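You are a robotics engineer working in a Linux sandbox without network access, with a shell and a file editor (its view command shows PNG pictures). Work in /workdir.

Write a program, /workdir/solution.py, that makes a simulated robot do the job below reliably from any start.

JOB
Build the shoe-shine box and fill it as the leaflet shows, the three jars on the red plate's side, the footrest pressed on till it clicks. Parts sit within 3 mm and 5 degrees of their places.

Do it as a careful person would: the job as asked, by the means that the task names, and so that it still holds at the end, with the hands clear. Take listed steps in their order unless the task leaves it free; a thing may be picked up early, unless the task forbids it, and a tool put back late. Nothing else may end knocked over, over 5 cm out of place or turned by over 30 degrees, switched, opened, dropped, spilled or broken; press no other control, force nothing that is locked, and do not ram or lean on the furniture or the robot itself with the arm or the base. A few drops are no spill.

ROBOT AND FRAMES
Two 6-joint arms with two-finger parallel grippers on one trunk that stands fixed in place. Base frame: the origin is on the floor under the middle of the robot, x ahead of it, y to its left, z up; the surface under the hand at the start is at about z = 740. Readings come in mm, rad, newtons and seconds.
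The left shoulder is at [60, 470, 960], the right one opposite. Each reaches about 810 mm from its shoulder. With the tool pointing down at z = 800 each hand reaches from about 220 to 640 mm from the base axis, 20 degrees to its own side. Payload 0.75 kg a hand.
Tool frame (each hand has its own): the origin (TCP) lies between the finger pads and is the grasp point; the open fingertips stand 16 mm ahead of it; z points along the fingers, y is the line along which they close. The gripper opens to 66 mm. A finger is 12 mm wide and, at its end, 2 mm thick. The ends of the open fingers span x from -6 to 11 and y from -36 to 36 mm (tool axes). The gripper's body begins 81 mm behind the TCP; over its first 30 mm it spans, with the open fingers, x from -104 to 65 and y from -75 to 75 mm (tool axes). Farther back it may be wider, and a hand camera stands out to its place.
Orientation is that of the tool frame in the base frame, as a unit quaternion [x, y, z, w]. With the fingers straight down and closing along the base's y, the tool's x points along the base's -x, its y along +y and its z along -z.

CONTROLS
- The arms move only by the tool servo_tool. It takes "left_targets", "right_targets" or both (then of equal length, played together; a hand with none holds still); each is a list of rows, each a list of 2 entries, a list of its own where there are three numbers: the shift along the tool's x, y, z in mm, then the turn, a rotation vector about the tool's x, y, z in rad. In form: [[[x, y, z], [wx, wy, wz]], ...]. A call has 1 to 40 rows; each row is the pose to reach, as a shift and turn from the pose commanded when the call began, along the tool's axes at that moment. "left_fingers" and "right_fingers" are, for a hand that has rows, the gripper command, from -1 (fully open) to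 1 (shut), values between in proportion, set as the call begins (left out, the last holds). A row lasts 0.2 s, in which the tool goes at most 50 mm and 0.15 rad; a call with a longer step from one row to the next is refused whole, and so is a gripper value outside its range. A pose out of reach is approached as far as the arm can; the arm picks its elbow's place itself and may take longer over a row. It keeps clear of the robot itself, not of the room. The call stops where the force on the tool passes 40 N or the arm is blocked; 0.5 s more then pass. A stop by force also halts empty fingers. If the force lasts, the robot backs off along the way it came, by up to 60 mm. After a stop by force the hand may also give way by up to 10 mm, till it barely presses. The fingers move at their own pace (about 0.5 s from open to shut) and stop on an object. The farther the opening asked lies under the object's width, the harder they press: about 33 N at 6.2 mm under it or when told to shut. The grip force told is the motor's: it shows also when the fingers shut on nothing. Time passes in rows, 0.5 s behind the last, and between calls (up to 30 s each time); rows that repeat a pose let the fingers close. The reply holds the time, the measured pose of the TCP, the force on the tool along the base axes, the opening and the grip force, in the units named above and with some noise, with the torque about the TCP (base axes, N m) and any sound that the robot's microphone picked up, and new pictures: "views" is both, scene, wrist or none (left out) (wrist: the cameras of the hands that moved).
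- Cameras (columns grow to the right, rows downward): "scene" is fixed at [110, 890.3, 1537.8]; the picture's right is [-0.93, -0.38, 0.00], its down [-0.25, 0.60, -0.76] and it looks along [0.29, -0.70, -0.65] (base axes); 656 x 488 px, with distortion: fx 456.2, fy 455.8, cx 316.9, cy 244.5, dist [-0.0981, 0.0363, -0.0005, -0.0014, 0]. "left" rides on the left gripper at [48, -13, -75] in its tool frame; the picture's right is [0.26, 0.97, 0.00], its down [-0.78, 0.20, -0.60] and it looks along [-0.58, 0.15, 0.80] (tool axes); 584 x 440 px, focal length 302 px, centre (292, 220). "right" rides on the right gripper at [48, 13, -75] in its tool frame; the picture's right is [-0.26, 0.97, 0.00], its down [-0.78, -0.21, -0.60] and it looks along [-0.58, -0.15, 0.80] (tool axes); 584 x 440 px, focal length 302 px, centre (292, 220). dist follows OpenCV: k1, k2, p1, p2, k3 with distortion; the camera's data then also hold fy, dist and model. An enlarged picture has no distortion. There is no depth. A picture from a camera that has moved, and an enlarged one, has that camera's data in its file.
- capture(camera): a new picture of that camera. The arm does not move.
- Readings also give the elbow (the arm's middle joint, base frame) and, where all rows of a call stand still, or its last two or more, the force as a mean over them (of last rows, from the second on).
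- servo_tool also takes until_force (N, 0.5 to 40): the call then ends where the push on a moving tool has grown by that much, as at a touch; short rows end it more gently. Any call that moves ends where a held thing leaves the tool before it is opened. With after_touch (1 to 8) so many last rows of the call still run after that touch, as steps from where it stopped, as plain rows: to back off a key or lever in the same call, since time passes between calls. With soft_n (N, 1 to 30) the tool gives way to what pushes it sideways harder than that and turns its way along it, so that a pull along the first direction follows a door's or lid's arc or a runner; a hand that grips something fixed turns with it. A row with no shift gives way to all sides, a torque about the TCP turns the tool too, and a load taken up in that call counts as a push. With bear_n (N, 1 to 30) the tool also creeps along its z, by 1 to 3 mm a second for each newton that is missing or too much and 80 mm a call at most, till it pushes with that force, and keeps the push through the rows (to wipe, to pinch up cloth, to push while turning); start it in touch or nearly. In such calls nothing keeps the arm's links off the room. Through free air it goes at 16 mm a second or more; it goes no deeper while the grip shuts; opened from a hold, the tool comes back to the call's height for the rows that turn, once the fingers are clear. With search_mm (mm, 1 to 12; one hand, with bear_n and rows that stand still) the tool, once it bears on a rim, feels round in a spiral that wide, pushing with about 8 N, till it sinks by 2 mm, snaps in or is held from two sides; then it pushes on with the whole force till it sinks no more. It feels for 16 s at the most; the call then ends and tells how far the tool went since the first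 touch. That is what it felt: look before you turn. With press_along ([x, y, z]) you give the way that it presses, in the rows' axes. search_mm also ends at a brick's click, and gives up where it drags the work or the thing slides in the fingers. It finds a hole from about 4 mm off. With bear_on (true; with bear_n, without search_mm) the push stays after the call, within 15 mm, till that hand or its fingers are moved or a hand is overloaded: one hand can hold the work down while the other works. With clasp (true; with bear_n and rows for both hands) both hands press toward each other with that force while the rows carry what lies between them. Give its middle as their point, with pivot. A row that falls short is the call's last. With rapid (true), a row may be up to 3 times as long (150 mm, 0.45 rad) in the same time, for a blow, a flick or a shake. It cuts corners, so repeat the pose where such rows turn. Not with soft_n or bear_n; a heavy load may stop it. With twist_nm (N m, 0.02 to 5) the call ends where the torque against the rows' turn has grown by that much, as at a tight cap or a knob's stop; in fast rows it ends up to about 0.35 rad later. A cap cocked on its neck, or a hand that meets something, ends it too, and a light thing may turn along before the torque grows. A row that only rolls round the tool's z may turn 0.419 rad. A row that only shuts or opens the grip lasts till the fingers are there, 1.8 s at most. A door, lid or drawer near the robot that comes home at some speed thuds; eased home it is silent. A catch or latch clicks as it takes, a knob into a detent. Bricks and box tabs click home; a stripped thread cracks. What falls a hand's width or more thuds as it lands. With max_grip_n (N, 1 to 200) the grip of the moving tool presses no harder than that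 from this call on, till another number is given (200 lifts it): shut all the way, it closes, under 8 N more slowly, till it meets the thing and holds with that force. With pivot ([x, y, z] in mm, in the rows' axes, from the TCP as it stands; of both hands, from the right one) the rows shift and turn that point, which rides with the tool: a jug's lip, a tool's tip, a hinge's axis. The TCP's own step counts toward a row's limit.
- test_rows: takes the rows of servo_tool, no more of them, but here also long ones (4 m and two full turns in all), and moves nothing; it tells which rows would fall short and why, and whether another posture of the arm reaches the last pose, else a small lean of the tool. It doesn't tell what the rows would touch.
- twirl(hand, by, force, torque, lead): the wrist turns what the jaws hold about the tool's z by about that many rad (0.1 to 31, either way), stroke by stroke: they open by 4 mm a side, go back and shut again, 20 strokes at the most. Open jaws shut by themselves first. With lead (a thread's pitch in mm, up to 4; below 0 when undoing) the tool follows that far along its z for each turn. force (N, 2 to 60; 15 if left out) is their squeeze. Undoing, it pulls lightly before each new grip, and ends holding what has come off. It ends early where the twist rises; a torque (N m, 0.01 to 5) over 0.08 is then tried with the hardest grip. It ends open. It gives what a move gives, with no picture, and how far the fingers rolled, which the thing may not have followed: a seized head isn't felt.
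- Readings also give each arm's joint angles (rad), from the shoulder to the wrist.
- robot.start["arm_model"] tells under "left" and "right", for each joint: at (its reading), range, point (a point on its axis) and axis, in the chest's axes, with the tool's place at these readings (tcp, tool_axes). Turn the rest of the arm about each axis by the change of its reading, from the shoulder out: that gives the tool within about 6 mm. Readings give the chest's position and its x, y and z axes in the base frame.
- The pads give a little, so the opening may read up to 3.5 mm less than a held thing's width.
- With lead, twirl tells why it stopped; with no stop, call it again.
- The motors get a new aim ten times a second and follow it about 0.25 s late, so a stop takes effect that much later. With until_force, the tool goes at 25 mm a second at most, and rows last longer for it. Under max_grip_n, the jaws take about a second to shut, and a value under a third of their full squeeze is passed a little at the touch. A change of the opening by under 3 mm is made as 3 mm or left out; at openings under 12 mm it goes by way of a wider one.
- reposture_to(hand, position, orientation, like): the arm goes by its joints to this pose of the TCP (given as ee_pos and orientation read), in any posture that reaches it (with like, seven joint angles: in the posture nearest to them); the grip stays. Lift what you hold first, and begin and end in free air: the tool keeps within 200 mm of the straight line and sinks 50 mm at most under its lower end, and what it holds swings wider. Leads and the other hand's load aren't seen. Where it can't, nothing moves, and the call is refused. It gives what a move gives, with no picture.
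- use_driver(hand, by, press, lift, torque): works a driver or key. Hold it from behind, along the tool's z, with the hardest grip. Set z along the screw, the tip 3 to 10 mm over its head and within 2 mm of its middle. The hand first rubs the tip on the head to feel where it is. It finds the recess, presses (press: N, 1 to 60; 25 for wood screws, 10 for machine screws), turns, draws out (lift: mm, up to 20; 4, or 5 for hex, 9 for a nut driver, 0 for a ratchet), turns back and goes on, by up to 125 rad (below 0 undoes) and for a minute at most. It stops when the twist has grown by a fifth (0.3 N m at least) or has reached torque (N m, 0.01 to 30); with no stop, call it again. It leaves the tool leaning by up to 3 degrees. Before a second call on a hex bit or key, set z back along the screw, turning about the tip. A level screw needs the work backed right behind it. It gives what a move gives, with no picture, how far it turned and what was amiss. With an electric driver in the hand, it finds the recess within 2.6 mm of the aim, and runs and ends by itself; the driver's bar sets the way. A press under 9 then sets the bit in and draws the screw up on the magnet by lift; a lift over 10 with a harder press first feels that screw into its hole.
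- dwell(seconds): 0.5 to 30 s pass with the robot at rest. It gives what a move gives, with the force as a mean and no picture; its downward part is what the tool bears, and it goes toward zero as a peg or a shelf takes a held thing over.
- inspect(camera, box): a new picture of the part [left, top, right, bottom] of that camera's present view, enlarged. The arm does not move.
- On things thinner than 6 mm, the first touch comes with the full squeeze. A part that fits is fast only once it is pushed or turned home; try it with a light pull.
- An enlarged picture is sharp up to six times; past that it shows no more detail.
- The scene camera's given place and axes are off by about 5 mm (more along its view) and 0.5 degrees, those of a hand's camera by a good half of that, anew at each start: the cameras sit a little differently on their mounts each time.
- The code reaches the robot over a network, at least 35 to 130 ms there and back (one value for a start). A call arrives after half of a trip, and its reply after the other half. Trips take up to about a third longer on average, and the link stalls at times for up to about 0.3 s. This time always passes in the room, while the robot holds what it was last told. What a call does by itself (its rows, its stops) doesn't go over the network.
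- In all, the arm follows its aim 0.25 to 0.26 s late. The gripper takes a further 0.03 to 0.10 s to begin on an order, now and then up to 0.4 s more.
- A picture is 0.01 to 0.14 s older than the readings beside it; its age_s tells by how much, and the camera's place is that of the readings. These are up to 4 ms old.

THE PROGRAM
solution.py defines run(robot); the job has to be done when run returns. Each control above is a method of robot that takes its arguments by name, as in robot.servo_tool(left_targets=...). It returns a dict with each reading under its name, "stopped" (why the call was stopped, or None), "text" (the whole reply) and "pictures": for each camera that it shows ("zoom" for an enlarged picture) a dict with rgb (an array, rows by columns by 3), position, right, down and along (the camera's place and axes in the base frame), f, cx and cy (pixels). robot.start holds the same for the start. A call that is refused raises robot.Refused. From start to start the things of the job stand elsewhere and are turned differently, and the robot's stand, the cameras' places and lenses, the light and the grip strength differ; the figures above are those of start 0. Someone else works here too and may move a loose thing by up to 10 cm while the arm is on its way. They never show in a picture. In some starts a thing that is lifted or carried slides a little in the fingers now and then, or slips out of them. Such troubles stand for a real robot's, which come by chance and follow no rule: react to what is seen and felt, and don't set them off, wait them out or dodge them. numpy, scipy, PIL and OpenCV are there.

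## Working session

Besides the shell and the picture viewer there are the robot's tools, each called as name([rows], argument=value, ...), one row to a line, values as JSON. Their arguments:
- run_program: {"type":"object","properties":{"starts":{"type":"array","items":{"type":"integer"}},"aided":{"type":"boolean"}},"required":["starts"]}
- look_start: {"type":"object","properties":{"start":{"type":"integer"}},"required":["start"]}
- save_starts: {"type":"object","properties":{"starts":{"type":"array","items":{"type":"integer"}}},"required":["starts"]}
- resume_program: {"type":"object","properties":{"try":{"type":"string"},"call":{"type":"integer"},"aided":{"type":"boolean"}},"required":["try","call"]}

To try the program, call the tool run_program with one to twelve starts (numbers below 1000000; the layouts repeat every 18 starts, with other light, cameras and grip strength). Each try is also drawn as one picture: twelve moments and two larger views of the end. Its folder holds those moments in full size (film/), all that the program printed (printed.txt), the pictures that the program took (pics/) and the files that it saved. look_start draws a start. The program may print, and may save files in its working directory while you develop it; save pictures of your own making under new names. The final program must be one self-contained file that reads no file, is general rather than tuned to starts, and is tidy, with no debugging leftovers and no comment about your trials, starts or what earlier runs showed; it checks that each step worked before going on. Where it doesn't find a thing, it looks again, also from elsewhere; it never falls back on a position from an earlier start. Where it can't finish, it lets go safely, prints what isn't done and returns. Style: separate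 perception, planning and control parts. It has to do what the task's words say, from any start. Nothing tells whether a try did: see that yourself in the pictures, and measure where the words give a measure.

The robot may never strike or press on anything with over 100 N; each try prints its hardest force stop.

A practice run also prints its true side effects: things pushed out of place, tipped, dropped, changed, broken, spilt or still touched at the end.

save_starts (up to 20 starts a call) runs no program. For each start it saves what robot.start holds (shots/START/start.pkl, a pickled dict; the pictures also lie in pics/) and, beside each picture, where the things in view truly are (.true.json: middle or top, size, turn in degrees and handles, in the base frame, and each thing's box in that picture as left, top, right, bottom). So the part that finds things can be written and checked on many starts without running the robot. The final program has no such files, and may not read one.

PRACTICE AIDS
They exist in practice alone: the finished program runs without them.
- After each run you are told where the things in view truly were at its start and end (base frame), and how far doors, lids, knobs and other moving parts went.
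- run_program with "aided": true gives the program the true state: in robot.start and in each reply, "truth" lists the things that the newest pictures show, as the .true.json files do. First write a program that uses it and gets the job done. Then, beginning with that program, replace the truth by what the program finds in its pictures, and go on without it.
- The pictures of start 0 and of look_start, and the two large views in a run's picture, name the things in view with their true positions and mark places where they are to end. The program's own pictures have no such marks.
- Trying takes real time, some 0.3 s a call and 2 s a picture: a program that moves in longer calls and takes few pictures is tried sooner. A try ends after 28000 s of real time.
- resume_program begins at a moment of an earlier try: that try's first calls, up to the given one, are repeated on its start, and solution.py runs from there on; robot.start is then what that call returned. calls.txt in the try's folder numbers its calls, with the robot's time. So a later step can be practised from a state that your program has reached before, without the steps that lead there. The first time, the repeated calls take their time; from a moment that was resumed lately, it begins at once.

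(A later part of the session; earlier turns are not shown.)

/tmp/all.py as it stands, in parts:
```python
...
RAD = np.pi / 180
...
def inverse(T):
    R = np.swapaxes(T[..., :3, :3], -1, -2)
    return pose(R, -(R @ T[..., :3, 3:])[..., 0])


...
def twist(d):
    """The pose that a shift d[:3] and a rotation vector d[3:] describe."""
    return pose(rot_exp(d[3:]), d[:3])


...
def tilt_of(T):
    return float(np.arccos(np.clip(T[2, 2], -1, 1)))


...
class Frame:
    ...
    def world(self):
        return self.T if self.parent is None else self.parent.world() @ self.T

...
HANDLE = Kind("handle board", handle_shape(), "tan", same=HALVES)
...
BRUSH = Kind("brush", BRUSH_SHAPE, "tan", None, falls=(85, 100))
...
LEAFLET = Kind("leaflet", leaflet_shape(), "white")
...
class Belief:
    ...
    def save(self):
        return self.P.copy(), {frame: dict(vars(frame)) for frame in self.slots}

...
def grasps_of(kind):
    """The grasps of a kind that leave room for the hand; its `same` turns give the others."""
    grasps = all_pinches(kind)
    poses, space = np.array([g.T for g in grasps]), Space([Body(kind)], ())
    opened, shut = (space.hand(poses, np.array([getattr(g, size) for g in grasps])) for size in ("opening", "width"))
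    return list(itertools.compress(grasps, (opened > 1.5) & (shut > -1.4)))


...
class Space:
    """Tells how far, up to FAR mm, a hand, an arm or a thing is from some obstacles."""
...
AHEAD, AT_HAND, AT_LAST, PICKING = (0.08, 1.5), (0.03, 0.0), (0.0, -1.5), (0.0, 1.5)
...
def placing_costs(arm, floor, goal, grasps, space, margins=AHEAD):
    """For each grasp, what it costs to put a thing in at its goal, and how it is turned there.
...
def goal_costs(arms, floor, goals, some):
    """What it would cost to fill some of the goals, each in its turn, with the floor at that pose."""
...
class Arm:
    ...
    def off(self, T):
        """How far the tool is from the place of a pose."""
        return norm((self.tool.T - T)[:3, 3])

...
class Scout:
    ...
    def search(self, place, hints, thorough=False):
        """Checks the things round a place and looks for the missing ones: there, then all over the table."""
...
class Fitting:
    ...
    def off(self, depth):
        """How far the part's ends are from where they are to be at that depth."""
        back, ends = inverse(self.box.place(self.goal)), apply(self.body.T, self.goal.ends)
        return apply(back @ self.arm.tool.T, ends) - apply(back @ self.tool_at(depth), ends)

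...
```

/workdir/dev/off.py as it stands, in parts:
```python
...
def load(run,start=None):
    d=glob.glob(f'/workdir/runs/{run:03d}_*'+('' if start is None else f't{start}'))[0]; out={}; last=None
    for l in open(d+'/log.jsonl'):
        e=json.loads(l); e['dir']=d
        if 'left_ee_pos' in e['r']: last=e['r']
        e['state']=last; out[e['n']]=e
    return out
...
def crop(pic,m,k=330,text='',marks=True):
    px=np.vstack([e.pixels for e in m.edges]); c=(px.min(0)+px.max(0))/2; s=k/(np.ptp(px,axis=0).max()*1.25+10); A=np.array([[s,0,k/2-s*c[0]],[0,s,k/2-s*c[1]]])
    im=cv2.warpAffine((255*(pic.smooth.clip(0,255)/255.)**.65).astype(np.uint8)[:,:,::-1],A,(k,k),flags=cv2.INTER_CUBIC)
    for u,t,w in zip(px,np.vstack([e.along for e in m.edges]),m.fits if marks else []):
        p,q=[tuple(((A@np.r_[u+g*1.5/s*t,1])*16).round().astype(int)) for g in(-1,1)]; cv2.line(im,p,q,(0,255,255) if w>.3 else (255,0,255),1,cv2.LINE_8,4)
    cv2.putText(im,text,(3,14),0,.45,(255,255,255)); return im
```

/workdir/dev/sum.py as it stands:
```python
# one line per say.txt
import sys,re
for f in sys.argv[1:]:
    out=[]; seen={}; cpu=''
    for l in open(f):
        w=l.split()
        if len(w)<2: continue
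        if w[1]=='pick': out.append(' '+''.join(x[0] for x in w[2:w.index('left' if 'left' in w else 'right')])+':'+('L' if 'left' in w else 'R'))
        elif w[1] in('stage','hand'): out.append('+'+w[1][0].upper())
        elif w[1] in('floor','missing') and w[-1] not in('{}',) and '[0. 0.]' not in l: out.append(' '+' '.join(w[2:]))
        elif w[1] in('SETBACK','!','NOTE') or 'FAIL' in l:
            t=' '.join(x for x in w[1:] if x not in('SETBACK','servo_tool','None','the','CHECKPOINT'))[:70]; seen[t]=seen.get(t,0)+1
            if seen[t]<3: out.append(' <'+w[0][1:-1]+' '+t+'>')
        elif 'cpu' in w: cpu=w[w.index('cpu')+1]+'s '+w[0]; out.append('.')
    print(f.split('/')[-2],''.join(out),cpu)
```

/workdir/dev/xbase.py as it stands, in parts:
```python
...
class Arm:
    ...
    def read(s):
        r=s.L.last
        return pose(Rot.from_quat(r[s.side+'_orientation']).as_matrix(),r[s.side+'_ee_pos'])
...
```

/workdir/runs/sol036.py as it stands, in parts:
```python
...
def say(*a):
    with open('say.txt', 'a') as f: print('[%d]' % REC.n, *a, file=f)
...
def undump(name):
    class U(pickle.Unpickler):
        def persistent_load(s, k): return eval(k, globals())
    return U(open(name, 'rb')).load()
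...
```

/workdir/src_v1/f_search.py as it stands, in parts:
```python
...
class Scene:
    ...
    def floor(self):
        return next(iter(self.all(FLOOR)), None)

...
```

```bash
cd /workdir; python3 - <<'E'
from PIL import Image
ims=[Image.open(f'/workdir/runs/036_start{s}/film.png').crop((50,600,590,1000)).resize((648,480)) for s in (72,82,85)]
W=Image.new('RGB',(648*3,480))
for k,i in enumerate(ims): W.paste(i,(648*k,0))
W.save('/workdir/dev/v/a.png')
E
sed -n '/^\[77[0-9]\]/,/^\[82[0-9]\]/p' runs/036_start72/say.txt | cut -c1-220; echo; sed -n '/^\[70[0-9]\]/,/^\[74[0-9]\]/p' runs/036_start85/say.txt | cut -c1-220; echo; grep -n "pick b\|pick can" runs/036_start82/say.txt
```

```text
[774] stand 1 [-0.1   0.    0.18] tilt 0.2
[777] left True 0.2 mm 0.0 deg
[777] CHECKPOINT white jar[-0.   0.2  0.   0.   0.  -0. ] cpu 260 t=1407
[777] pick brush right [-7.52 -4.34 77.04 -0.58  2.16  0.29]
[789] stage
[790]   ! servo_tool stopped in row 5 (right hand): the held thing left the tool; the commanded pose is now the measured one {}
[791] SETBACK the brush is not where it was
[811] searched {} [('brush', array([736.69, -95.93, 767.29,  -1.6 ,   1.  ,  -1.01]))]
[811] pick bottle right [ 0.    0.   55.   -2.59 -1.5  -0.34]
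[822] stage

[701] left True 0.8 mm 0.1 deg
[701] CHECKPOINT handle board[-0.1  0.2 -0.  -0.1  0.   0. ] cpu 266 t=1282
[701] pick rail left [31.64  0.   19.23 -0.   -2.88 -0.  ]
[714] place
[715]   ! servo_tool stopped in row 6 (left hand): the held thing left the tool; the commanded pose is now the measured one {}
[716] SETBACK the rail is not where it was
[735] searched {} [('rail', array([337.66,   5.47, 740.16,  -0.02,  -0.02,   1.57]))]
[735] pick rail left [-31.64   0.    19.23   3.11  -0.     0.41]
[747] place

196:[763] pick brown jar right [-1.93  7.2  65.98  2.28 -1.75  0.45]
201:[788] pick black jar right [-0.   -5.79 66.95 -1.84  1.84  0.63]
211:[843] pick bottle right [ 0.   0.  55.   2.9  1.2  0. ]
213:[872] pick bottle left [ -5.95  -0.   105.86   3.11   0.     0.41]
218:[900] pick can right [ -4.18   0.   103.6    0.     2.62  -0.  ]
```

View /workdir/dev/v/a.png

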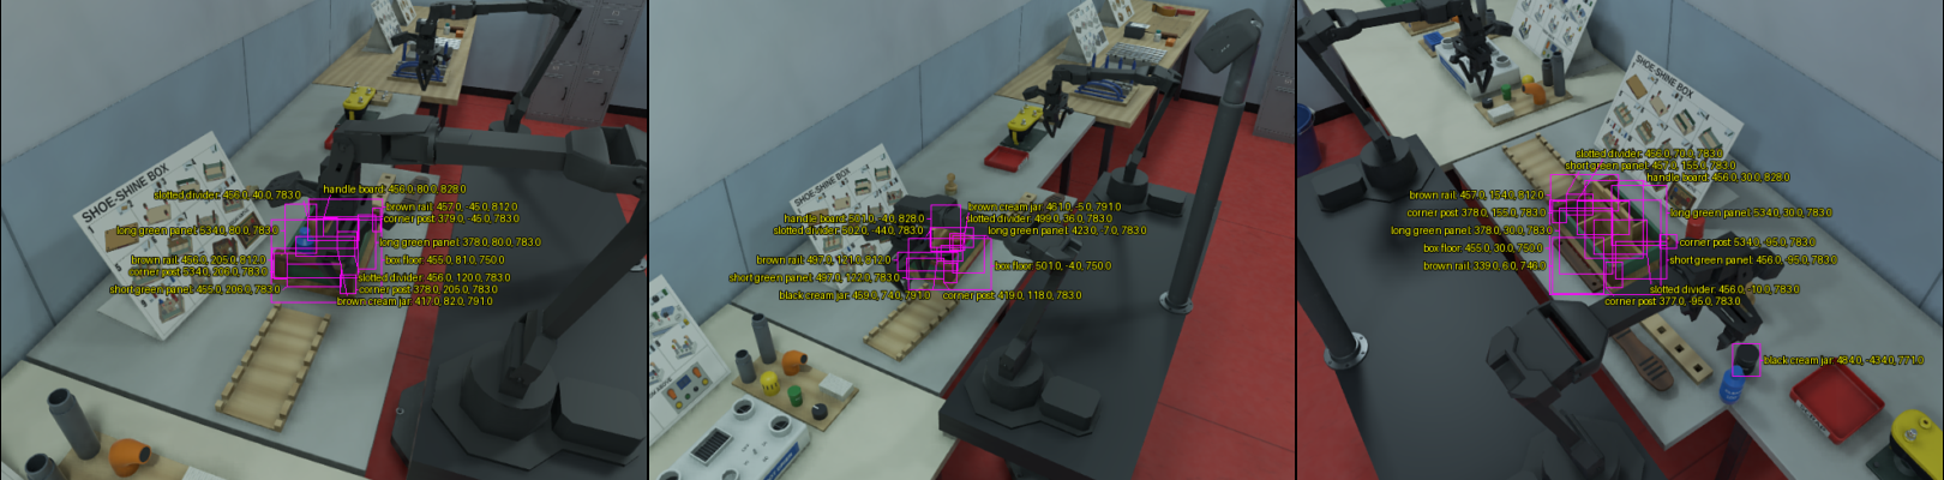

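```bash
cd /workdir; cat > dev/t2.py <<'E'
exec(open('/workdir/dev/off.py').read())
for run in ('036_start82','035_start64'):
  cks=sorted(glob.glob(f'/workdir/runs/{run}/ck*.pkl'))
  for ck in [cks[0],cks[4],cks[-5]]:
    M=undump(ck); F=M.scene.floor.world()
    c=goal_costs(M.arms,F,M.box.goals,M.box.goals)
    print(ck[-22:],F[:3,3],[g.kind.name[:4]+' %.1f'%v for g,v in c.items() if v>1.5])
    g=[g for g in M.box.goals if g.kind is BRUSH][0]
    sp=Space([b for b in M.scene.things if b.kind is not BRUSH])
    if ck==cks[-5]:
      for m in (AHEAD,(0.05,1.5),AT_HAND,AT_LAST):
        print('   ',m,[(np.isfinite(x:=placing_costs(a,F,g,grasps_of(BRUSH),sp,m)[0]).sum(),x.min().round(1)) for a in M.arms])
      for b in M.scene.things:
        if b.kind in (HANDLE,LEAFLET): print('   ',b.kind.name,(inverse(F)@b.world())[:3,3])
E
python3 dev/t2.py; grep -h "floor move" runs/03[456]*/say.txt | sort | uniq -c
```

```text
036_start82/ck0051.pkl [496.6   -6.36 759.85] ['long 6.7', 'brus inf']
036_start82/ck0217.pkl [496.56  -5.99 759.77] ['long 5.9', 'brus inf']
036_start82/ck0813.pkl [496.57  -6.29 759.78] ['long 5.9', 'brus inf']
    (0.08, 1.5) [(np.int64(0), np.float64(inf)), (np.int64(0), np.float64(inf))]
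    (0.05, 1.5) [(np.int64(0), np.float64(inf)), (np.int64(0), np.float64(inf))]
    (0.03, 0.0) [(np.int64(0), np.float64(inf)), (np.int64(0), np.float64(inf))]
    (0.0, -1.5) [(np.int64(4), np.float64(9.6)), (np.int64(0), np.float64(inf))]
    handle board [ 0.1  -0.09  0.17]
    leaflet [-94.42 173.2  -19.76]
035_start64/ck0051.pkl [496.39  -3.66 759.87] ['long 6.5', 'brus inf']
035_start64/ck0233.pkl [496.22  -3.5  759.6 ] ['long 5.9', 'brus inf']
035_start64/ck0543.pkl [496.54  -3.63 759.87] ['long 5.9', 'brus inf']
    (0.08, 1.5) [(np.int64(72), np.float64(1.5)), (np.int64(76), np.float64(1.3))]
    (0.05, 1.5) [(np.int64(72), np.float64(1.3)), (np.int64(76), np.float64(1.1))]
    (0.03, 0.0) [(np.int64(74), np.float64(1.1)), (np.int64(76), np.float64(1.0))]
    (0.0, -1.5) [(np.int64(76), np.float64(1.0)), (np.int64(80), np.float64(0.9))]
    handle board [-435.06  -45.61  -14.66]
    leaflet [-94.27 172.75 -19.8 ]
      1 [119] floor move [-21.65  12.5 ] 0
      2 [51] floor move [-21.65  12.5 ] 1
      1 [51] floor move [-34.64  20.  ] 0
      1 [51] floor move [-34.64  20.  ] 1
     18 [51] floor move [0. 0.] 0
      1 [95] floor move [-21.65  12.5 ] 0
      1 [98] floor move [-21.65  12.5 ] 0
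```

```bash
cd /workdir; cat src/j_control.py | sed -n 1,215p; sed -n '/^\[8[0-9]\]/,/^\[11[0-9]\]/p' runs/036_start86/say.txt | cut -c1-260 | head -30
```

```text
# ======================================================================================
# Control: the arms
# ======================================================================================

class Setback(Exception):
    """A step did not work; it may work when it is tried again."""


class Lost(Setback):
    """A thing is not where it was taken to be."""

    def __init__(self, body):
        super().__init__(f"the {body.kind.name} is not where it was")
        self.body = body


class Arm:
    """One arm, steered by its joints so that their sag and friction can be allowed for.

    With its elbow at less than STRETCHED rad, it takes longer to come to rest.
    """

    STEP, TURN, STRETCHED = 45.0, 0.14, 0.65
    STIFFNESS = vec(43, 265, 227, 10, 37, 10.4) * 1e3

    def __init__(self, rig, side):
        self.rig, self.side = rig, side
        self.tool = Linkage(side)
        self.camera = Camera(CAMERA_MOUNT[side], self.tool)
        self.fingers = {sign: Body(FINGER[sign], parent=self.tool) for sign in (-1, 1)}
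        self.links = {1: Body(UPPER_LINK), 2: Body(LOWER_LINK)}
        self.bodies = [*self.fingers.values(), Body(PALM, parent=self.tool), *self.links.values()]
        rig.belief.add(self.tool, Linkage.SPREAD)
        rig.belief.add(self.camera, spread(2.3, 2.3, 2.3, 0.18, 0.18, 0.18))
        self.aim, self.command, self.reply, self.heading = None, None, None, np.ones(6)
        self.trim = {1: np.zeros(6), -1: np.zeros(6)}
        self.gap, self.force, self.held, self.shut = FULL_GAP, np.zeros(3), None, False

    @property
    def q(self):
        return self.tool.q

    @property
    def grasp(self):
        """How the hand holds its thing now."""
        return Grasp(inverse(self.held.T), self.gap)

    def off(self, T):
        """How far the tool is from the place of a pose."""
        return norm((self.tool.T - T)[:3, 3])

    def note(self, reply):
        side = self.side
        q = np.delete(reply[side + "_joint angles"], 2)
        T = pose(Rotation.from_quat(reply[side + "_orientation"]).as_matrix(), reply[side + "_ee_pos"])
        weight = 1 / vec(0.12, 0.12, 0.12, 1e-3, 1e-3, 1e-3)
        J = adjoint(inverse(T)) @ joint_motions(side, q) * weight[:, None]
        miss = untwist(inverse(tool_pose(side, q)) @ T) * weight
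        self.tool.note(q + np.linalg.solve(J.T @ J + np.eye(6) / 4e-4 ** 2, J.T @ miss), self.rig.belief)
        self.gap, self.force = reply[side + "_finger_gap"], vec(*reply[side + "_ft_force"])
        for sign, finger in self.fingers.items():
            finger.T = shift(y=sign * self.gap / 2)
        frames = joint_frames(side, self.q + self.tool.offsets(self.q))
        for k, link in self.links.items():
            link.T = frames[k]

    def lag(self, q, heading):
        """How far each joint's aim has to lead it while it moves that way."""
        load = weight_torques(q)[1]
        middle = vec(0, -3.8 - 3 * load, -6.5, 0, -0.9, 0)
        half = vec(2.5, 10.8 + 1.3 * load, 6.5, 2.6, 3.4, 2.0)
        return 1e-3 * (middle + heading * half) + ((1 + heading) * self.trim[1] + (1 - heading) * self.trim[-1]) / 2

    def take_over(self):
        """Sets the robot's aim anew, after it has dropped the last one."""
        self.aim = self.q + self.lag(self.q, 0 * self.heading)
        T = tool_pose(self.side, self.aim)
        self.command = pose(T[:3, :3], T[:3, 3].round(1))
        try:
            self.rig.call("reposture_to", hand=self.side, position=self.command[:3, 3].tolist(),
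                          orientation=Rotation.from_matrix(T[:3, :3]).as_quat().tolist(),
                          like=np.insert(self.aim, 2, 0).tolist())
        except self.rig.robot.Refused:
            self.aim = self.q.copy()
            self.command = tool_pose(self.side, self.q)

    def send(self, aims, hold=1, **options):
        """Plays joint aims as rows; tells whether the arm went through all of them."""
        rows, last = [], self.aim
        for aim in aims:
            way = tool_pose(self.side, np.linspace(last, aim, 9))
            steps = np.array([untwist(T) for T in inverse(way[:-1]) @ way[1:]])
            count = int(8 * max(norm(steps[:, :3], 1).max() / self.STEP, norm(steps[:, 3:], 1).max() / self.TURN)) + 1
            rows += list(np.linspace(last, aim, count + 1)[1:])
            last = aim
        rows += [last] * (hold + 2 * (last[2] < self.STRETCHED))
        for first in range(0, len(rows), 40):
            batch = np.array(rows[first:first + 40])
            steps = np.array([untwist(T) for T in inverse(self.command) @ tool_pose(self.side, batch)])
            steps = np.c_[steps[:, :3].round(1), steps[:, 3:].round(4)]
            options[self.side + "_targets"] = steps.reshape(-1, 2, 3).tolist()
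            self.reply = self.rig.call("servo_tool", **options)
            self.aim, self.command = batch[-1], self.command @ twist(steps[-1])
            cut_short = self.reply["stopped"] or any("out of reach" in key for key in self.reply)
            if cut_short:
                self.take_over()
            for arm in self.rig.arms:
                if arm.held is not None and arm.gap < 2:
                    raise Lost(arm.held)
            if cut_short:
                return False
        return True

    def follow(self, path, free=True, hold=1, **options):
        """Moves through postures. After a `free` move, one that touched nothing, it learns the lags."""
        if self.aim is None:
            self.take_over()
        start, aims = self.q, []
        turning, aim = start.copy(), start + self.lag(start, self.heading)
        aim = self.aim.clip(aim - 0.02, aim + 0.02)
        for q in path:
            moves = (q - turning) * self.heading
            reverses = moves < -3e-4
            self.heading = np.where(reverses, -self.heading, self.heading)
            if reverses.any():
                aims.append(np.where(reverses, turning + 0.7 * self.lag(turning, self.heading)
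                                     + 0.3 * self.lag(turning, 0 * self.heading), aim))
            active = np.abs(moves) > 3e-4
            turning = np.where(active, q, turning)
            aim = np.where(active, q + self.lag(q, self.heading), aim)
            aims.append(aim)
        if not self.send(aims, hold, **options):
            return False
        if free:
            miss = (self.aim - self.q - self.lag(self.q, self.heading)).clip(-0.008, 0.008)
            gain = np.where(np.abs(self.q - start) > 1.5e-3, 0.3, 0.0)
            for way, trim in self.trim.items():
                trim += miss * gain * np.where(self.heading == way, 1.0, 0.2)
        return True

    def glide(self, *poses, step=8.0, **options):
        """Moves the tool in straight lines through some poses, as far as the joints allow."""
        path, last = [], self.tool.T
        for T in poses:
            way = untwist(inverse(last) @ T)
            count = int(max(norm(way[:3]), 100 * norm(way[3:])) / step) + 1
            path += [last @ twist(way * share) for share in np.arange(1, count + 1) / count]
            last = T
        path = self.tool.readings_for(np.array(path))
        within = np.logical_and.accumulate(joint_room(path) > min(joint_room(self.q), 0) - 0.025)
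        return self.follow(path[within], **options) and within.all()

    def reach(self, T, within, tries=3, **options):
        """Glides gently to a pose, and again while it is farther off than that; tells whether it stayed unhindered."""
        return all(self.off(T) < within or self.glide(T, step=3, **options) for _ in range(tries))

    def push(self, point, force):
        """Bears with a force on what the hand touches at a point; tells whether the robot went along."""
        J = joint_motions(self.side, self.q + self.tool.offsets(self.q))
        torques = J.T @ np.r_[force, np.cross(point, force)]
        aim = self.q + self.lag(self.q, np.tanh(torques / self.STIFFNESS / 0.005)) + torques / self.STIFFNESS
        return self.send(np.linspace(self.aim, aim, 4)[1:], hold=2)

    def strive(self, T):
        """Moves the aim on by most of what the tool lacks of a pose, so that its push builds up."""
        self.send([self.aim + 0.7 * (self.tool.readings_for(T) - self.q)])

    def relax(self):
        """Takes the aim back to where the arm is, so that it presses on nothing."""
        self.send([self.q + self.lag(self.q, 0 * self.heading)])

    def ease(self):
        """Takes a downward push back so far that the hand just stays down."""
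        self.push(self.tool.T[:3, 3], -1.5 * UP)

    def grip(self, gap):
        """Sets the opening; at 0 the fingers shut with their full force."""
        if self.aim is None:
            self.take_over()
        if gap == 0 or self.shut or abs(gap - self.gap) > 1:
            self.shut = gap == 0
            self.send([self.aim], hold=2, **{self.side + "_fingers": round(1 - 2 * min(gap / FULL_GAP, 1), 3)})


class Rig:
    """The robot: its two arms and their cameras."""

    def __init__(self, robot):
        self.robot, self.belief, self.clicked = robot, Belief(), False
        self.arms = [Arm(self, side) for side in SIDES]
        self.note(robot.start)

    def note(self, reply):
        self.clicked |= any(word in str(reply.get("heard")) for word in ("snap", "click"))
        if "left_ee_pos" in reply:
            for arm in self.arms:
                arm.note(reply)

    def call(self, control, **arguments):
        reply = getattr(self.robot, control)(**arguments)
        self.note(reply)
        return reply

    def other(self, arm):
        return self.arms[arm is self.arms[0]]

    def picture(self, arm, box=None):
        """A picture from a hand's camera, or an enlarged one of the part `box` of its view."""
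        if box is None:
            data = self.call("capture", camera=arm.side)["pictures"][arm.side]
        else:
            data = self.call("inspect", camera=arm.side, box=box)["pictures"]["zoom"]
        return Picture(data, arm.camera, [*arm.fingers.values(), *self.other(arm).bodies])
[85]   ! servo_tool None {'left hand out of reach, approached as far as the arm can': 'row 10 (row 10: the arm would meet the other arm; short by 3.0 mm and 0.0 rad)'}
[85]   ! refused reposture_to it found no way there; nothing moved
[86]   ! servo_tool None {'left hand out of reach, approached as far as the arm can': 'row 1 (row 1: the arm would meet the other arm; short by 4.0 mm and 0.0 rad)'}
[86]   ! refused reposture_to it found no way there; nothing moved
[87]   ! servo_tool None {'left hand out of reach, approached as far as the arm can': 'row 1 (row 1: the arm would meet the other arm; short by 4.0 mm and 0.0 rad)'}
[87]   ! refused reposture_to it found no way there; nothing moved
[88]   ! servo_tool None {'left hand out of reach, approached as far as the arm can': 'row 1 (row 1: the arm would meet the other arm; short by 4.0 mm and 0.0 rad)'}
[88]   ! refused reposture_to it found no way there; nothing moved
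[89]   ! servo_tool None {'left hand out of reach, approached as far as the arm can': 'row 1 (row 1: the arm would meet the other arm; short by 3.0 mm and 0.0 rad)'}
[89]   ! refused reposture_to it found no way there; nothing moved
[90]   ! servo_tool None {'left hand out of reach, approached as far as the arm can': 'row 1 (row 1: the arm would meet the other arm; short by 4.0 mm and 0.0 rad)'}
[90]   ! refused reposture_to it found no way there; nothing moved
[91]   ! servo_tool None {'left hand out of reach, approached as far as the arm can': 'row 1 (row 1: the arm would meet the other arm; short by 3.0 mm and 0.0 rad)'}
[91]   ! refused reposture_to it found no way there; nothing moved
[92]   ! servo_tool None {'left hand out of reach, approached as far as the arm can': 'row 1 (row 1: the arm would meet the other arm; short by 3.0 mm and 0.0 rad)'}
[92]   ! refused reposture_to it found no way there; nothing moved
[93]   ! servo_tool None {'left hand out of reach, approached as far as the arm can': 'row 1 (row 1: the arm would meet the other arm; short by 4.0 mm and 0.0 rad)'}
[93]   ! refused reposture_to it found no way there; nothing moved
[94]   ! servo_tool None {'left hand out of reach, approached as far as the arm can': 'row 1 (row 1: the arm would meet the other arm; short by 4.0 mm and 0.0 rad)'}
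[94]   ! refused reposture_to it found no way there; nothing moved
[94] SETBACK the fingertips do not go into the floor's hole
[95] floor move [-21.65  12.5 ] 0
[97]   ! servo_tool None {'left hand out of reach, approached as far as the arm can': 'row 3 (row 3: the arm would meet the other arm; short by 10.0 mm and 0.0 rad)'}
[97]   ! refused reposture_to it found no way there; nothing moved
[98]   ! servo_tool None {'left hand out of reach, approached as far as the arm can': 'row 2 (row 2: the arm would meet the other arm; short by 32.0 mm and 0.052 rad)'}
[98]   ! refused reposture_to it found no way there; nothing moved
[98] SETBACK the left arm finds no way
[98] floor move [-21.65  12.5 ] 0
[99]   ! servo_tool None {'left hand out of reach, approached as far as the arm can': 'row 1 (row 1: the arm would meet the other arm; short by 30.0 mm and 0.052 rad)'}
[99]   ! refused reposture_to it found no way there; nothing moved
```

```bash
cd /workdir; python3 dev/sum.py runs/036_start86/say.txt | cut -c820-; grep -h "final\|NOTE" runs/036_start86/say.txt | sed "s/[()',]//g" | cut -c1-420; echo; sed -n '/^\[10[0-9][0-9]\]/,$p' runs/036_start73/say.txt | grep -v "    at\|push" | sed "s/[()',]//g" | cut -c1-420 | head -40; grep -h "rail" runs/036_start86/see.txt | tail -12
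```

```text
:L. sp:L+S sp:R. d:L. d:L <791 divider does not sit right> d:R. hb:L. r:R. r:L. bj:R. wj:R. <1012 NOTE aside can> bj:R. b:R+S b:L. b:R+S b:L. c:R <1211 can has slid in fingers>+S c:R <1262 can does not sit right> c:R. f:R. <1346 ! {'heard': 'snap'}> 843s [1339]
[1012] NOTE aside can
[1315] final [corne 0.8/1.9 corne 0.6/0.3 corne 0.4/0.5 corne 0.7/0.5 long  0.8/0.2 long  1.0/0.2 short 1.1/0.5 short 0.8/0.2 divid 0.3/0.3 divid 0.4/0.5 handl 0.5/0.2 rail 0.6/0.2 rail 0.4/0.1 brown 0.6/0.0 black 1.9/0.0 white 1.4/0.0 brush 0.9/0.0 bottl 1.1/0.1 can 0.4/0.0]
[1369] final [corne 0.8/1.9 corne 0.6/0.3 corne 0.5/0.5 corne 0.7/0.4 long  0.7/0.3 long  1.0/0.1 short 1.1/0.5 short 0.8/0.2 divid 0.3/0.2 divid 2.6/1.2 handl 0.5/0.2 rail 0.7/0.1 rail 5.8/1.1 brown 3.7/0.1 black 2.7/0.0 white 1.1/0.1 brush 0.9/0.0 bottl 1.0/0.1 can 0.3/0.0 footr 3.4/0.3]

[1003] place
[1015] stand 2 [ 0.61 -0.06  2.39] tilt 3.5
[1018] left True 1.7 mm 0.0 deg
[1018] CHECKPOINT brush[1.6 0.5 0.  0.  0.  0. ] cpu 302 t=1755
[1018] pick bottle left [ -5.16   5.16 105.09   0.91   2.21  -0.38]
[1030] place
[1049] stand 2 [-0.07  0.3   0.97] tilt 0.2
[1052] left True 0.7 mm 0.0 deg
[1052] CHECKPOINT bottle[ 0.2  0.6  0.   0.   0.  -0. ] cpu 309 t=1811
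[1052] pick can right [ -3.65  -6.32 102.09  -1.21   2.09   0.5 ]
[1064] place
[1080] stand 6 [-0.84  0.28  1.03] tilt 0.2
[1083] left True 1.7 mm 0.1 deg
[1083] CHECKPOINT can[-1.6  0.5  0.   0.   0.  -0. ] cpu 318 t=1865
[1102] searched {} [white jar array[463.3    3.65 760.28  -0.     0.    -1.56]]
[1102] final [corne 0.1/1.1 corne 0.6/0.8 corne 1.1/3.3 corne 0.9/0.3 long  0.6/0.1 long  1.1/0.2 short 0.2/0.2 short 0.4/0.5 divid 0.4/0.0 divid 0.4/0.1 handl 0.3/0.1 rail 0.8/0.1 rail 0.7/0.1 brown 0.2/0.1 black 1.4/0.0 white 0.6/0.0 bottl 1.0/0.1 can 1.6/0.1]
[1102] CHECKPOINT ? cpu 329 t=1902
[1121] searched {} [white jar array[463.15   3.79 760.25  -0.     0.    -1.56]]
[1121] final [corne 0.1/1.1 corne 0.6/0.8 corne 1.1/3.3 corne 0.9/0.3 long  0.6/0.1 long  1.1/0.2 short 0.2/0.2 short 0.4/0.5 divid 0.4/0.1 divid 0.4/0.1 handl 0.3/0.1 rail 0.8/0.2 rail 0.8/0.2 brown 0.2/0.1 black 1.5/0.0 white 0.6/0.0 brush 2.7/0.0 bottl 1.0/0.1 can 1.7/0.1]
[1121] pick footrest right [31.71  0.   18.12 -0.   -2.36 -0.  ]
[1125] SETBACK the footrest is not where it was
[1143] searched {} [footrest array[ 357.89 -256.53  740.65   -0.     -0.     -1.37]]
[1143] pick footrest right [31.71  0.   18.12 -0.   -2.36 -0.  ]
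[1156] place
[1169]    hover 3 [-0.2  0.  -1.3 -0.2 -0.1 -1.4] aside [0. 0. 0. 0.] lean [-0.4 -0.  -0.4 -0.1]
[1171] footrest [-0.6 -0.1  1.5 -0.6 -0.2  1.1] [-5.5 -5.   0.1] hand [ 10.5   0.5  35.2  -0.9 135.7  -0.4]
[1175] left True 0.4 mm 0.2 deg
[1175] CHECKPOINT footrest[ 0.   0.1  0.3  0.1 -0.  -0.1] cpu 352 t=2075
[1185]   ! servo_tool None {heard: snap}
[1205] searched {} [footrest array[501.38  83.61 885.98  -0.     0.    -1.56]]
[1205] final [corne 0.2/1.1 corne 0.4/0.7 corne 0.8/3.0 corne 0.9/0.3 long  0.5/0.1 long  1.1/0.2 short 0.2/0.2 short 0.4/0.5 divid 0.4/0.1 divid 0.4/0.1 handl 0.5/0.1 rail 0.7/0.2 rail 0.7/0.2 brown 0.3/0.1 black 1.5/0.0 white 0.6/0.1 brush 2.7/0.0 bottl 1.0/0.1 can 1.7/0.1 footr 0.4/0.0]
[1315] rail OK 0.71 n 28 s 0.3 [ 0. -0.  0.] [-0.1 -0.  -0. ] sd [0.1 0.1 0.2] [0.3 0.1 0.1]
[1315] rail OK 0.75 n 51 s 0.9 [ 0.2 -0.2 -0. ] [ 0.  -0.1 -0. ] sd [0.4 0.4 0.2] [0.4 0.2 0.3]
[1315] rail OK 0.60/0.59 n 55 s 0.7 [0.1 0.  0. ] [-0.  0.  0.] sd [0.1 0.1 0.2] [0.4 0.2 0.1]
[1315] rail OK 0.88 n 60 s 1.3 [-0.1 -0.  -0.1] [0.  0.1 0. ] sd [0.1 0.1 0.2] [0.4 0.2 0. ]
[1315] rail OK 0.69 n 51 s 0.3 [-0. -0.  0.] [-0. -0. -0.] sd [0.1 0.1 0.2] [0.4 0.1 0. ]
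[1369] rail OK 0.78 n 56 s 1.8 [-0.  -0.1 -0.2] [-0.1 -0.   0.1] sd [0.1 0.1 0.2] [0.3 0.1 0.1]
[1369] rail OK 0.88 n 52 s 1.7 [ 0.   0.3 -0.2] [-0.   0.1  0.1] sd [0.2 0.3 0.3] [0.3 0.1 0.1]
[1369] rail OK 0.68 n 46 s 0.2 [ 0.  0. -0.] [0. 0. 0.] sd [0.1 0.1 0.2] [0.3 0.1 0. ]
[1369] rail OK 0.75 n 34 s 0.7 [ 0.   0.1 -0.1] [ 0. -0. -0.] sd [0.2 0.2 0.2] [0.3 0.1 0.1]
[1369] rail OK 0.80 n 84 s 3.3 [-0.   0.5  0.1] [-0.  -0.1  0. ] sd [0.1 0.2 0.3] [0.4 0.1 0.1]
[1369] rail OK 0.76 n 59 s 0.8 [-0.1 -0.   0. ] [-0.1  0.  -0. ] sd [0.1 0.1 0.2] [0.3 0.1 0. ]
[1369] rail MOVED 0.38/0.87 n 51 s 2.2 [-0.5  2.1 -5.4] [-1.  -0.2  0.2] sd [0.1 0.1 0.3] [0.3 0.1 0. ]
```

```bash
cd /workdir; tail -4 runs/036_start86/say.txt | cut -c1-150; cat > dev/t2.py <<'E'
exec(open('/workdir/dev/off.py').read())
import re
for f in sorted(glob.glob('/workdir/runs/0[23]*/say.txt')):
    L=open(f).read().splitlines()
    for i,l in enumerate(L):
        if 'held thing left' in l:
            n=int(l[1:l.index(']')]); side='left' if '(left hand)' in l else 'right'
            pk=[x for x in L[:i] if '] pick' in x]; se=[x for x in L[i:] if 'searched' in x]
            d=f[:-8]; log={}
            for x in open(d+'/log.jsonl'):
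                e=json.loads(x)
                if n-3<=e['n']<=n and side+'_ee_pos' in e['r']: log[e['n']]=np.round(e['r'][side+'_ee_pos'])
            ks=sorted(log); m=re.search(r"\('([^']*)', array\(\[([^\]]*)",se[0]) if se else None
            v=np.array([float(x) for x in m[2].split(',')]) if m else None
            print(d[-12:],n,pk[-1].split('pick')[1].split('[')[0] if pk else '',log[ks[-2]] if len(ks)>1 else '',log[ks[-1]],'->',m and m[1],m and v[:3].round(),m and round(tilt_of(twist(v))/RAD), re.search('searched ({[^}]*})',se[0])[1] if se else '')
E
python3 dev/t2.py; cat src/f_search.py | sed -n 1,352p
```

```text
[1339] CHECKPOINT footrest[-0.5 -0.6  0.4 -0.9  0.1  0.2] cpu 843 t=2546
[1346]   ! servo_tool None {'heard': 'snap'}
[1369] searched {} [('white jar', array([455.5 , -52.84, 760.6 ,   0.  ,   0.  ,  -1.43]))]
[1369] final [('corne', '0.8/1.9'), ('corne', '0.6/0.3'), ('corne', '0.5/0.5'), ('corne', '0.7/0.4'), ('long ', '0.7/0.3'), ('long ', '1.0/0.1'), ('sh
/026_start21 883  brush right  [ 487. -294.  853.] [338. -85. 862.] -> brush [ 407. -117.  781.] 90 {}
/026_start25 992  bottle left  [474.  81. 863.] [473.  81. 897.] -> bottle [480.  66. 757.] 0 {}
/026_start25 1282  footrest right  [ 300. -343.  764.] [ 303. -356.  810.] -> footrest [ 278. -368.  742.] 0 {}
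/029_start30 159  corner post left  [547. -53. 822.] [475.  55. 835.] -> corner post [501. -50. 754.] 90 {}
/029_start39 1101  can left  [492.  11. 861.] [490.  13. 896.] -> can [491.  11. 756.] 0 {}
/035_start71 612  rail right  [287. -60. 801.] [273.  43. 932.] -> rail [272.  17. 740.] 0 {}
/035_start84 794  brown jar right  [ 599. -219.  820.] [400. -31. 872.] -> brown jar [421. -41. 761.] 88 {}
/036_start72 686  black jar right  [ 699. -307.  840.] [ 680. -157.  902.] -> black jar [ 680. -222.  763.] 89 {}
/036_start72 790  brush right  [ 725. -146.  854.] [658. -74. 936.] -> brush [737. -96. 767.] 101 {}
/036_start77 666  brown jar right  [ 633. -156.  802.] [ 634. -155.  846.] -> brown jar [ 641. -143.  740.] 0 {}
/036_start82 230  long panel left  [339. 355. 819.] [471. 280. 932.] -> long panel [496. 275. 758.] 9 {}
/036_start85 270  long panel left  [357. 402. 779.] [359. 405. 819.] -> long panel [442. 408. 746.] 1 {}
/036_start85 715  rail left  [289.   8. 799.] [324.  28. 868.] -> rail [338.   5. 740.] 1 {}


# ======================================================================================
# Perception: finding things
# ======================================================================================

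TABLE_AREA = (vec(230, -640), vec(860, 700))
FALLEN_DOUBTS = (4.0, 3.0, 4.0, 5.0)


def resting(kind, turn, height):
    """The pose of a thing that is turned so and rests at that height, centred on the origin."""
    corners = np.vstack(kind.shape.corners) @ turn.T
    middle = turn @ kind.shape.middle
    return pose(turn, (-middle[0], -middle[1], height - corners[:, 2].min()))


def righted(body):
    """The pose of a round thing that was let go on its rim and has come to stand."""
    T = body.world()
    return upright(*(T[:3, 3] - UP * body.shape.high[0] * np.sin(tilt_of(T))), yaw_of(T))


def camera_doubt(belief, picture, T, reference=None):
    """The covariance with which the doubt of a picture's camera blurs the pose T in `reference`."""
    through = adjoint(inverse(T) @ picture.camera.world())
    return through @ belief.doubt(picture.camera, reference) @ through.T + 1e-9 * np.eye(6)


class Chart:
    """How strongly a colour shows, taking many pictures together, in the space over the table."""

    CELL = 3.0

    def __init__(self, colour, pictures, known, area):
        self.pictures, self.low = pictures, area[0]
        self.size = tuple(((area[1] - area[0]) / self.CELL).astype(int))
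        self.images = []
        for p in pictures:
            fresh = p.beside([body for body in known if body.kind.colour == colour])
            weight = p.unscreened * (0.3 + 0.7 * fresh)
            share = colour_share(colour, p.tint(p.smooth)) * (0.4 + 0.6 * fresh)
            self.images.append(np.uint8(255 * np.dstack([share * weight, weight, p.sight(known)])))

    def layer(self, z):
        sums = np.zeros((*self.size[::-1], 2), np.float32)
        plane = np.array([[self.CELL, 0, self.low[0]], [0, self.CELL, self.low[1]], [0, 0, z], [0, 0, 1]])
        for p, image in zip(self.pictures, self.images):
            H = np.c_[np.eye(3, 2) * p.focal, np.r_[p.centre, 1]] @ inverse(p.camera.world())[:3] @ plane
            depth = H[2, 0] * np.arange(self.size[0]) + H[2, 1] * np.arange(self.size[1])[:, None] + H[2, 2]
            seen = cv2.warpPerspective(image, H, self.size, flags=cv2.WARP_INVERSE_MAP) / np.float32(255)
            weight = (depth > 30) * (depth < REMOTE * seen[..., 2] + 12) * (250 / np.maximum(depth, 200)) ** 3
            sums += np.float32(weight)[..., None] * seen[..., :2]
        return sums[..., 0] / (sums[..., 1] + 0.03)

    def _stencils(self, kind, rest):
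        """For some heights, the chart's layer and a stencil: positive in the thing, negative round it."""
        half = int((kind.shape.radius + 14) / self.CELL)
        x, y = np.meshgrid(*[np.arange(-half, half + 1) * self.CELL] * 2)
        stencils = []
        for z in np.quantile(apply(rest, kind.shape.spots)[:, 2], (0.25, 0.6, 0.93)):
            points = apply(inverse(rest), np.c_[x.ravel(), y.ravel(), np.full(x.size, z)])
            distance = kind.shape.distance(points).reshape(x.shape)
            inside, outside = distance < 1, (distance > 4) & (distance < 14)
            stencils.append((self.layer(z), np.float32(inside / (inside.sum() + 1) - 0.7 * outside / outside.sum())))
        return half, stencils

    def peaks(self, kind, rest):
        """The poses, turned and shifted from `rest`, at which the colours suggest such a thing."""
        half, stencils = self._stencils(kind, rest)
        period = 2 * np.pi / (max(len(kind.same), len(kind.alike)) if abs(rest[2, 2]) > 0.9 else 1)
        best, yaws = np.zeros((2, *self.size[::-1]), np.float32)
        for yaw in np.linspace(0, period, int(period * kind.shape.radius / 9) + 1, endpoint=False):
            turn = cv2.getRotationMatrix2D((half, half), -yaw / RAD, 1)
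            score = sum(cv2.filter2D(layer, -1, cv2.warpAffine(s, turn, s.shape), borderType=cv2.BORDER_CONSTANT)
                        for layer, s in stencils) / len(stencils)
            yaws[score > best] = yaw
            best = np.maximum(best, score)
        rows, columns = np.nonzero((best == cv2.dilate(best, np.ones((9, 9), np.uint8))) & (best > 0.1))
        order = np.argsort(-best[rows, columns])[:60]
        return [upright(*(self.low + self.CELL * vec(c, r)), 0, yaws[r, c]) @ rest
                for r, c in zip(rows[order], columns[order])]

    def lumps(self, kind):
        """Poses of any tilt and height at which the colours suggest such a thing, the best first."""
        rng, shape = np.random.default_rng(0), kind.shape
        origin, cell = np.r_[self.low, TABLE_Z], vec(self.CELL, self.CELL, 5)
        volume = np.pad([self.layer(TABLE_Z + 5 * k) for k in range(1, 34)], ((1, 1), (0, 0), (0, 0))).T
        volume[..., 0] = -1
        shell = rng.uniform(shape.low - 14, shape.high + 14, (1000, 3))
        shell = shell[np.abs(shape.distance(shell) - 9) < 5][:len(shape.spots)]

        def values(poses, points):
            cells = ((apply(poses, points - shape.middle) - origin) / cell + 0.5).astype(int)
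            return volume.ravel("F")[np.ravel_multi_index(np.moveaxis(cells, -1, 0), volume.shape, "clip", "F")]

        strength = volume.clip(0, None).ravel() ** 4 + 1e-9
        seeds = np.unravel_index(rng.choice(volume.size, 200, p=strength / strength.sum()), volume.shape)
        poses = pose(np.eye(3), origin + cell * np.transpose(seeds))
        for size in np.r_[8, np.geomspace(2, 0.12, 22)]:
            steps = rng.normal(size=(16, 6)) * np.repeat((12 * min(size, 1), 0.4 * size), 3)
            tries = poses[:, None] @ np.array([np.eye(4), *map(twist, steps)])
            scores = values(tries, shape.spots).mean(2) - 0.7 * values(tries, shell).clip(0, None).mean(2)
            poses = tries[np.arange(len(poses)), scores.argmax(1)]
        best = []
        for T in poses[np.argsort(-scores.max(1))[:60]]:
            if all(overlap(Body(kind, T @ pose(p=-shape.middle)), Body(kind, other)) < 0.7 for other in best):
                best.append(T @ pose(p=-shape.middle))
        return best


def in_sight(body, picture, blockers):
    """The pixels of those of a body's spots that the picture shows, and their share of all."""
    points = apply(body.world(), body.shape.spots)
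    seen = picture.shows(points, blockers, body)
    return picture.project(points[seen])[0], seen.mean()


def best_pictures(body, pictures, blockers, count, least=0.0):
    """The pictures that show most of a body, and largest, and more than the share `least` of it."""
    shares = vec(*[in_sight(body, p, blockers)[1] for p in pictures])
    sizes = vec(*[p.focal / max(p.project(body.world()[:3, 3])[1], 150) for p in pictures])
    worth = shares ** 1.5 * sizes * (shares > least)
    return [pictures[k] for k in np.argsort(worth)[::-1][:count] if worth[k] > 0.1]


def colour_fill(body, picture, blockers):
    """The share of a body, as far as it is in sight, that shows its colour."""
    pixels, share = in_sight(body, picture, blockers)
    return float(colour_share(body.kind.colour, picture.tint(picture.sample(pixels[None]))).mean()) if share else 0.0


def overlap(a, b):
    """The share of the body a that lies inside the body b."""
    return float((b.shape.distance(apply(inverse(b.world()) @ a.world(), a.shape.spots)) < 1).mean())


class Guess:
    """A thing that may be there, fitted to the pictures that show it best."""

    def __init__(self, belief, kind, T, doubt, pictures, blockers):
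        self.body = body = Body(kind, T)
        self.pictures = best_pictures(body, pictures, blockers, 4)
        fit = fill = count = 0
        for picture in self.pictures:
            both = doubt + camera_doubt(belief, picture, body.T)
            match = Match(body, picture, both, blockers)
            fit += match.support * match.count - 0.5 * match.strain ** 2
            fill += match.count * colour_fill(Body(kind, match.T), picture, blockers)
            count += match.count
            if match.good:
                body.T = body.T @ twist(doubt @ np.linalg.solve(both, untwist(inverse(body.T) @ match.T)))
                gained = np.linalg.solve(np.eye(6) + match.information @ both, match.information)
                doubt = doubt - doubt @ gained @ doubt
        self.support, self.fill = fit / (count + 10), fill / (count + 1)
        self.score = self.support * (0.5 + 0.5 * self.fill)


class Scene:
    """The things on the table, as far as they are known."""

    def __init__(self, belief):
        self.belief, self.floor = belief, Body(FLOOR)
        self.things, self.rack, self.footprints = [self.floor], [], np.zeros((0, 2))
        belief.add(self.floor, np.zeros(6))

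    def all(self, kind):
        return [body for body in self.things if body.kind is kind]

    def missing(self, wanted):
        """How many of the wanted things (kind: number) are not known."""
        return {kind: number - len(self.all(kind)) for kind, number in wanted.items() if len(self.all(kind)) < number}

    def on_table(self, points):
        """Which points lie among the places where things have stood, and so over the table."""
        edges = ConvexHull(np.r_[self.footprints, apply(self.floor.T, FLOOR.shape.spots)[:, :2]]).equations
        return (points[..., :2] @ edges[:, :2].T + edges[:, 2]).max(-1) < 8

    def vacant(self, body):
        return all(max(overlap(body, other), overlap(other, body)) < 0.25 for other in self.things)

    def see(self, body, picture, slack=None, starts=(), least=0.0):
        """Fits a body to a picture and, if it fits well, takes that in. Gives the match, or None.

        `slack` is the covariance of a move that the body may have made unnoticed, from where it is
        or from other `starts`. Such a move is believed only if clearly more edges fit after it.
        """
        doubt = self.belief.doubt(body, picture.camera)
        match = first = Match(body, picture, doubt, self.things)
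        if slack is not None and first.count >= 20 and (first.support < 0.62 or first.strain > 3.5):
            def worth(m):
                return (m.support - body.kind.chance) * min(m.count, first.count) - 0.3 * m.strain ** 2

            best = worth(first)
            for k, start in enumerate([body.home(), *starts]):
                other = Match(body, picture, doubt + slack, self.things, start)
                gain = worth(other) - (4 + 0.06 * first.count) * (2 if k else 1)
                if other.good and other.count >= 20 and gain > best:
                    match, best = other, gain
        if match.count >= 40:
            body.misses = body.misses + 1 if match.support < body.kind.chance else 0
        if not match.good or match.support < least:
            return None
        if match is not first:
            body.put(match.start)
            self.belief.loosen(body, slack)
        measured = inverse(picture.camera.world()) @ match.T
        self.belief.update(body, picture.camera, measured, match.information, match.pull)
        return match

    def settle(self, body, kept):
        """Keeps only a share of what is known of how a built-in body sits within its play."""
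        body.T = body.seat @ twist(kept * untwist(inverse(body.seat) @ body.T))
        self.belief.fade(body, kept, np.zeros(6))
        self.belief.loosen(body, (1 - kept ** 2) * body.play)

    def stand(self, body):
        """Takes in that a round thing has come to stand upright on the box's floor."""
        body.put(righted(body))
        body.T = upright(*body.T[:2, 3], 0, yaw_of(body.T))
        self.belief.fade(body, vec(1, 1, 0, 0, 0, 1), spread(0.5, 0.5, 0.15, 0.1, 0.1, 0))

    def check_turn(self, body, picture):
        """Turns a body to the likeliest of its look-alike turns; tells whether it stayed as it was."""
        turns = body.kind.turns
        if len(turns) == 1:
            return True
        doubt = self.belief.doubt(body, picture.camera) + leeway(*[0.3] * 6)
        evidence = body.turn_evidence + vec(*[
            Match(body, picture, doubt, self.things, body.world() @ turn).detail_evidence() for turn in turns])
        best = evidence.argmax()
        body.turn_evidence = evidence[[np.abs(turns - T).sum((1, 2)).argmin() for T in turns[best] @ turns]]
        self.belief.turn(body, turns[best])
        return best == 0

    def forget(self, body):
        self.things.remove(body)
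        self.belief.remove(body)

    def take(self, guess, doubts):
        """Adds a guessed thing to the scene."""
        body = guess.body
        if body.kind in REVERSIBLE and body.T[2, 2] < 0:
            body.T = upturned(body.kind, body.T)
        self.things.append(body)
        self.footprints = np.r_[self.footprints, apply(body.T, body.shape.spots)[:, :2]]
        self.belief.begin(body, level_doubt(body.T, *doubts))
        for picture in guess.pictures:
            self.see(body, picture)
        body.turn_evidence = 6 * (body.T @ body.kind.turns)[:, 2, 2]
        for picture in guess.pictures[::-1]:
            self.check_turn(body, picture)
        return body

    def locate_floor(self, pictures, also=()):
        """Begins anew with the floor where the pictures show it best, turned about as it was."""
        floor, slack = self.floor, leeway(12, 12, 0.1, 0.1, 0.1, 4)
        others = [body for body in self.things if floor not in body.chain()]
        peaks = Chart(FLOOR.colour, pictures, others, TABLE_AREA).peaks(FLOOR, upright(0, 0, TABLE_Z + 20))[:4]
        places = [min(T @ pose(rot_z(HALVES)), key=lambda turned: norm(turned - floor.T)) for T in peaks]

        def worth(T):
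            matches = [Match(floor, p, slack + camera_doubt(self.belief, p, T), self.things, T)
                       for p in best_pictures(Body(FLOOR, T), pictures, others, 3)]
            return sum(m.support * m.count for m in matches) / (sum(m.count for m in matches) + 100)

        floor.T = max([*also, *places], key=worth, default=floor.T)
        self.belief.begin(floor, slack)

    def choose(self, kind, count, places, pictures, doubts, least=0.3):
        """Adds the `count` things of a kind that fit the pictures best, starting from `places`."""
        guesses = [Guess(self.belief, kind, T, level_doubt(T, *doubts), pictures, self.things)
                   for place in places for T in place @ pose(rot_z(kind.alike))]
        chosen = []
        for guess in sorted(guesses, key=lambda g: -g.score):
            if len(chosen) < count and guess.score > least and self.vacant(guess.body):
                chosen.append(self.take(guess, doubts))
        return chosen

    def _vacant_places(self, kind, places, count):
        return list(itertools.islice((T for T in places if self.vacant(Body(kind, T))), count))

    def find_standing(self, kind, count, pictures, least):
        """Looks for things that are laid out for the job, wherever the colours suggest one."""
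        if kind in BOARDS:
            count -= len(self.find_in_rack(kind, count, pictures))
        if not count:
            return
        chart, places = Chart(kind.colour, pictures, self.things, TABLE_AREA), []
        for turn in [np.eye(3), rot_y(np.pi / 2)][:1 + (kind is POST)]:
            rest = resting(kind, turn, TABLE_Z + RACK_BASE * (kind in BOARDS))
            places += self._vacant_places(kind, chart.peaks(kind, rest), count + 3)
        if kind is POST:
            places += [T @ pose(rot_z(angle * RAD)) for T in places if tilt_of(T) < 0.1 for angle in (30, 60)]
        slack = 25.0 if kind is LEAFLET else 4 + kind.shape.radius / 25
        doubts = slack, 2.0 if kind is POST else 0.7, 0.1, slack / kind.shape.radius / RAD
        self.choose(kind, count, places, pictures, doubts, least)

    def find_in_rack(self, kind, count, pictures):
        """Looks for boards in the rack's other slots, beside those that are known."""
        boards = [body.world() for body in self.things if body.kind in BOARDS]
        places = []
        for T in [board @ shift(y=slot * RACK_PITCH) for board in boards for slot in (-2, -1, 1, 2)]:
            if all(norm(T[:3, 3] - other[:3, 3]) > RACK_PITCH / 2 for other in places + boards):
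                places.append(T)
        return self.choose(kind, count, places, pictures, (2.0, 0.5, 0.5, 0.7))

    def find_kit(self, pictures):
        """Looks for all the things as they are laid out, the clearest first."""
        for least in (0.42, 0.3):
            for kind, number in self.missing(KIT).items():
                self.find_standing(kind, number, pictures, least)
        self.rack = [Body(RACK, body.T) for body in self.things if body.kind in BOARDS]

    def find_strays(self, pictures, area, least, hints):
        """Looks for the missing things, which may lie any way up or at the poses `hints(kind)`."""
        for kind, count in self.missing(NEEDED).items():
            chart = Chart(kind.colour, pictures, self.things, area)
            places = self._vacant_places(kind, chart.lumps(kind), count + 2)
            for roll, height in itertools.product((0, *kind.falls), (0, 20)):
                rest = resting(kind, rot_x(roll * RAD), TABLE_Z + height)
                places += self._vacant_places(kind, chart.peaks(kind, rest), count)
            if kind is POST:
                places += [T @ pose(rot_z(angle * RAD)) for T in places for angle in (30, 60)]
            if kind not in REVERSIBLE:
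                places += [upturned(kind, T) for T in places]
            if kind in BOARDS:
                places += self._vacant_places(kind, [slot.T for slot in self.rack], 7)
            self.choose(kind, count, places + hints(kind), pictures, FALLEN_DOUBTS, least)

    def absent(self, body, pictures):
        """Whether some pictures together should show a body well, but fit it hardly better than by chance."""
        matches = [Match(body, p, self.belief.doubt(body, p.camera), self.things) for p in pictures]
        count, fitting = sum(m.count for m in matches), sum(m.support * m.count for m in matches)
        return count > (90 if body.parent else 50) and fitting < (body.kind.chance + 0.06) * count

    def review(self, pictures):
        """Takes in where some pictures show the things, and forgets those that they should show and do not."""
        floor = self.floor
        others = [body for body in self.things if floor not in body.chain()]
        matches = [Match(floor, p, self.belief.doubt(floor, p.camera), self.things)
                   for p in best_pictures(floor, pictures, others, 3, 0.4)]
        if floor.misses or any(match.support < 0.45 for match in matches):
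            self.locate_floor(pictures, [floor.T])
        for picture in pictures:
            self.see(floor, picture)
        floor.misses = 0
        for body in [body for body in self.things if body.kind in NEEDED and body.parent in (None, floor)]:
            telling = best_pictures(body, pictures, self.things, 4, 0.3 if body.parent else 0.6)
            seen = [self.see(body, picture, body.slack()) for picture in telling]
            if len(telling) > 1 and not any(seen) and self.absent(body, telling):
                self.forget(body)
```

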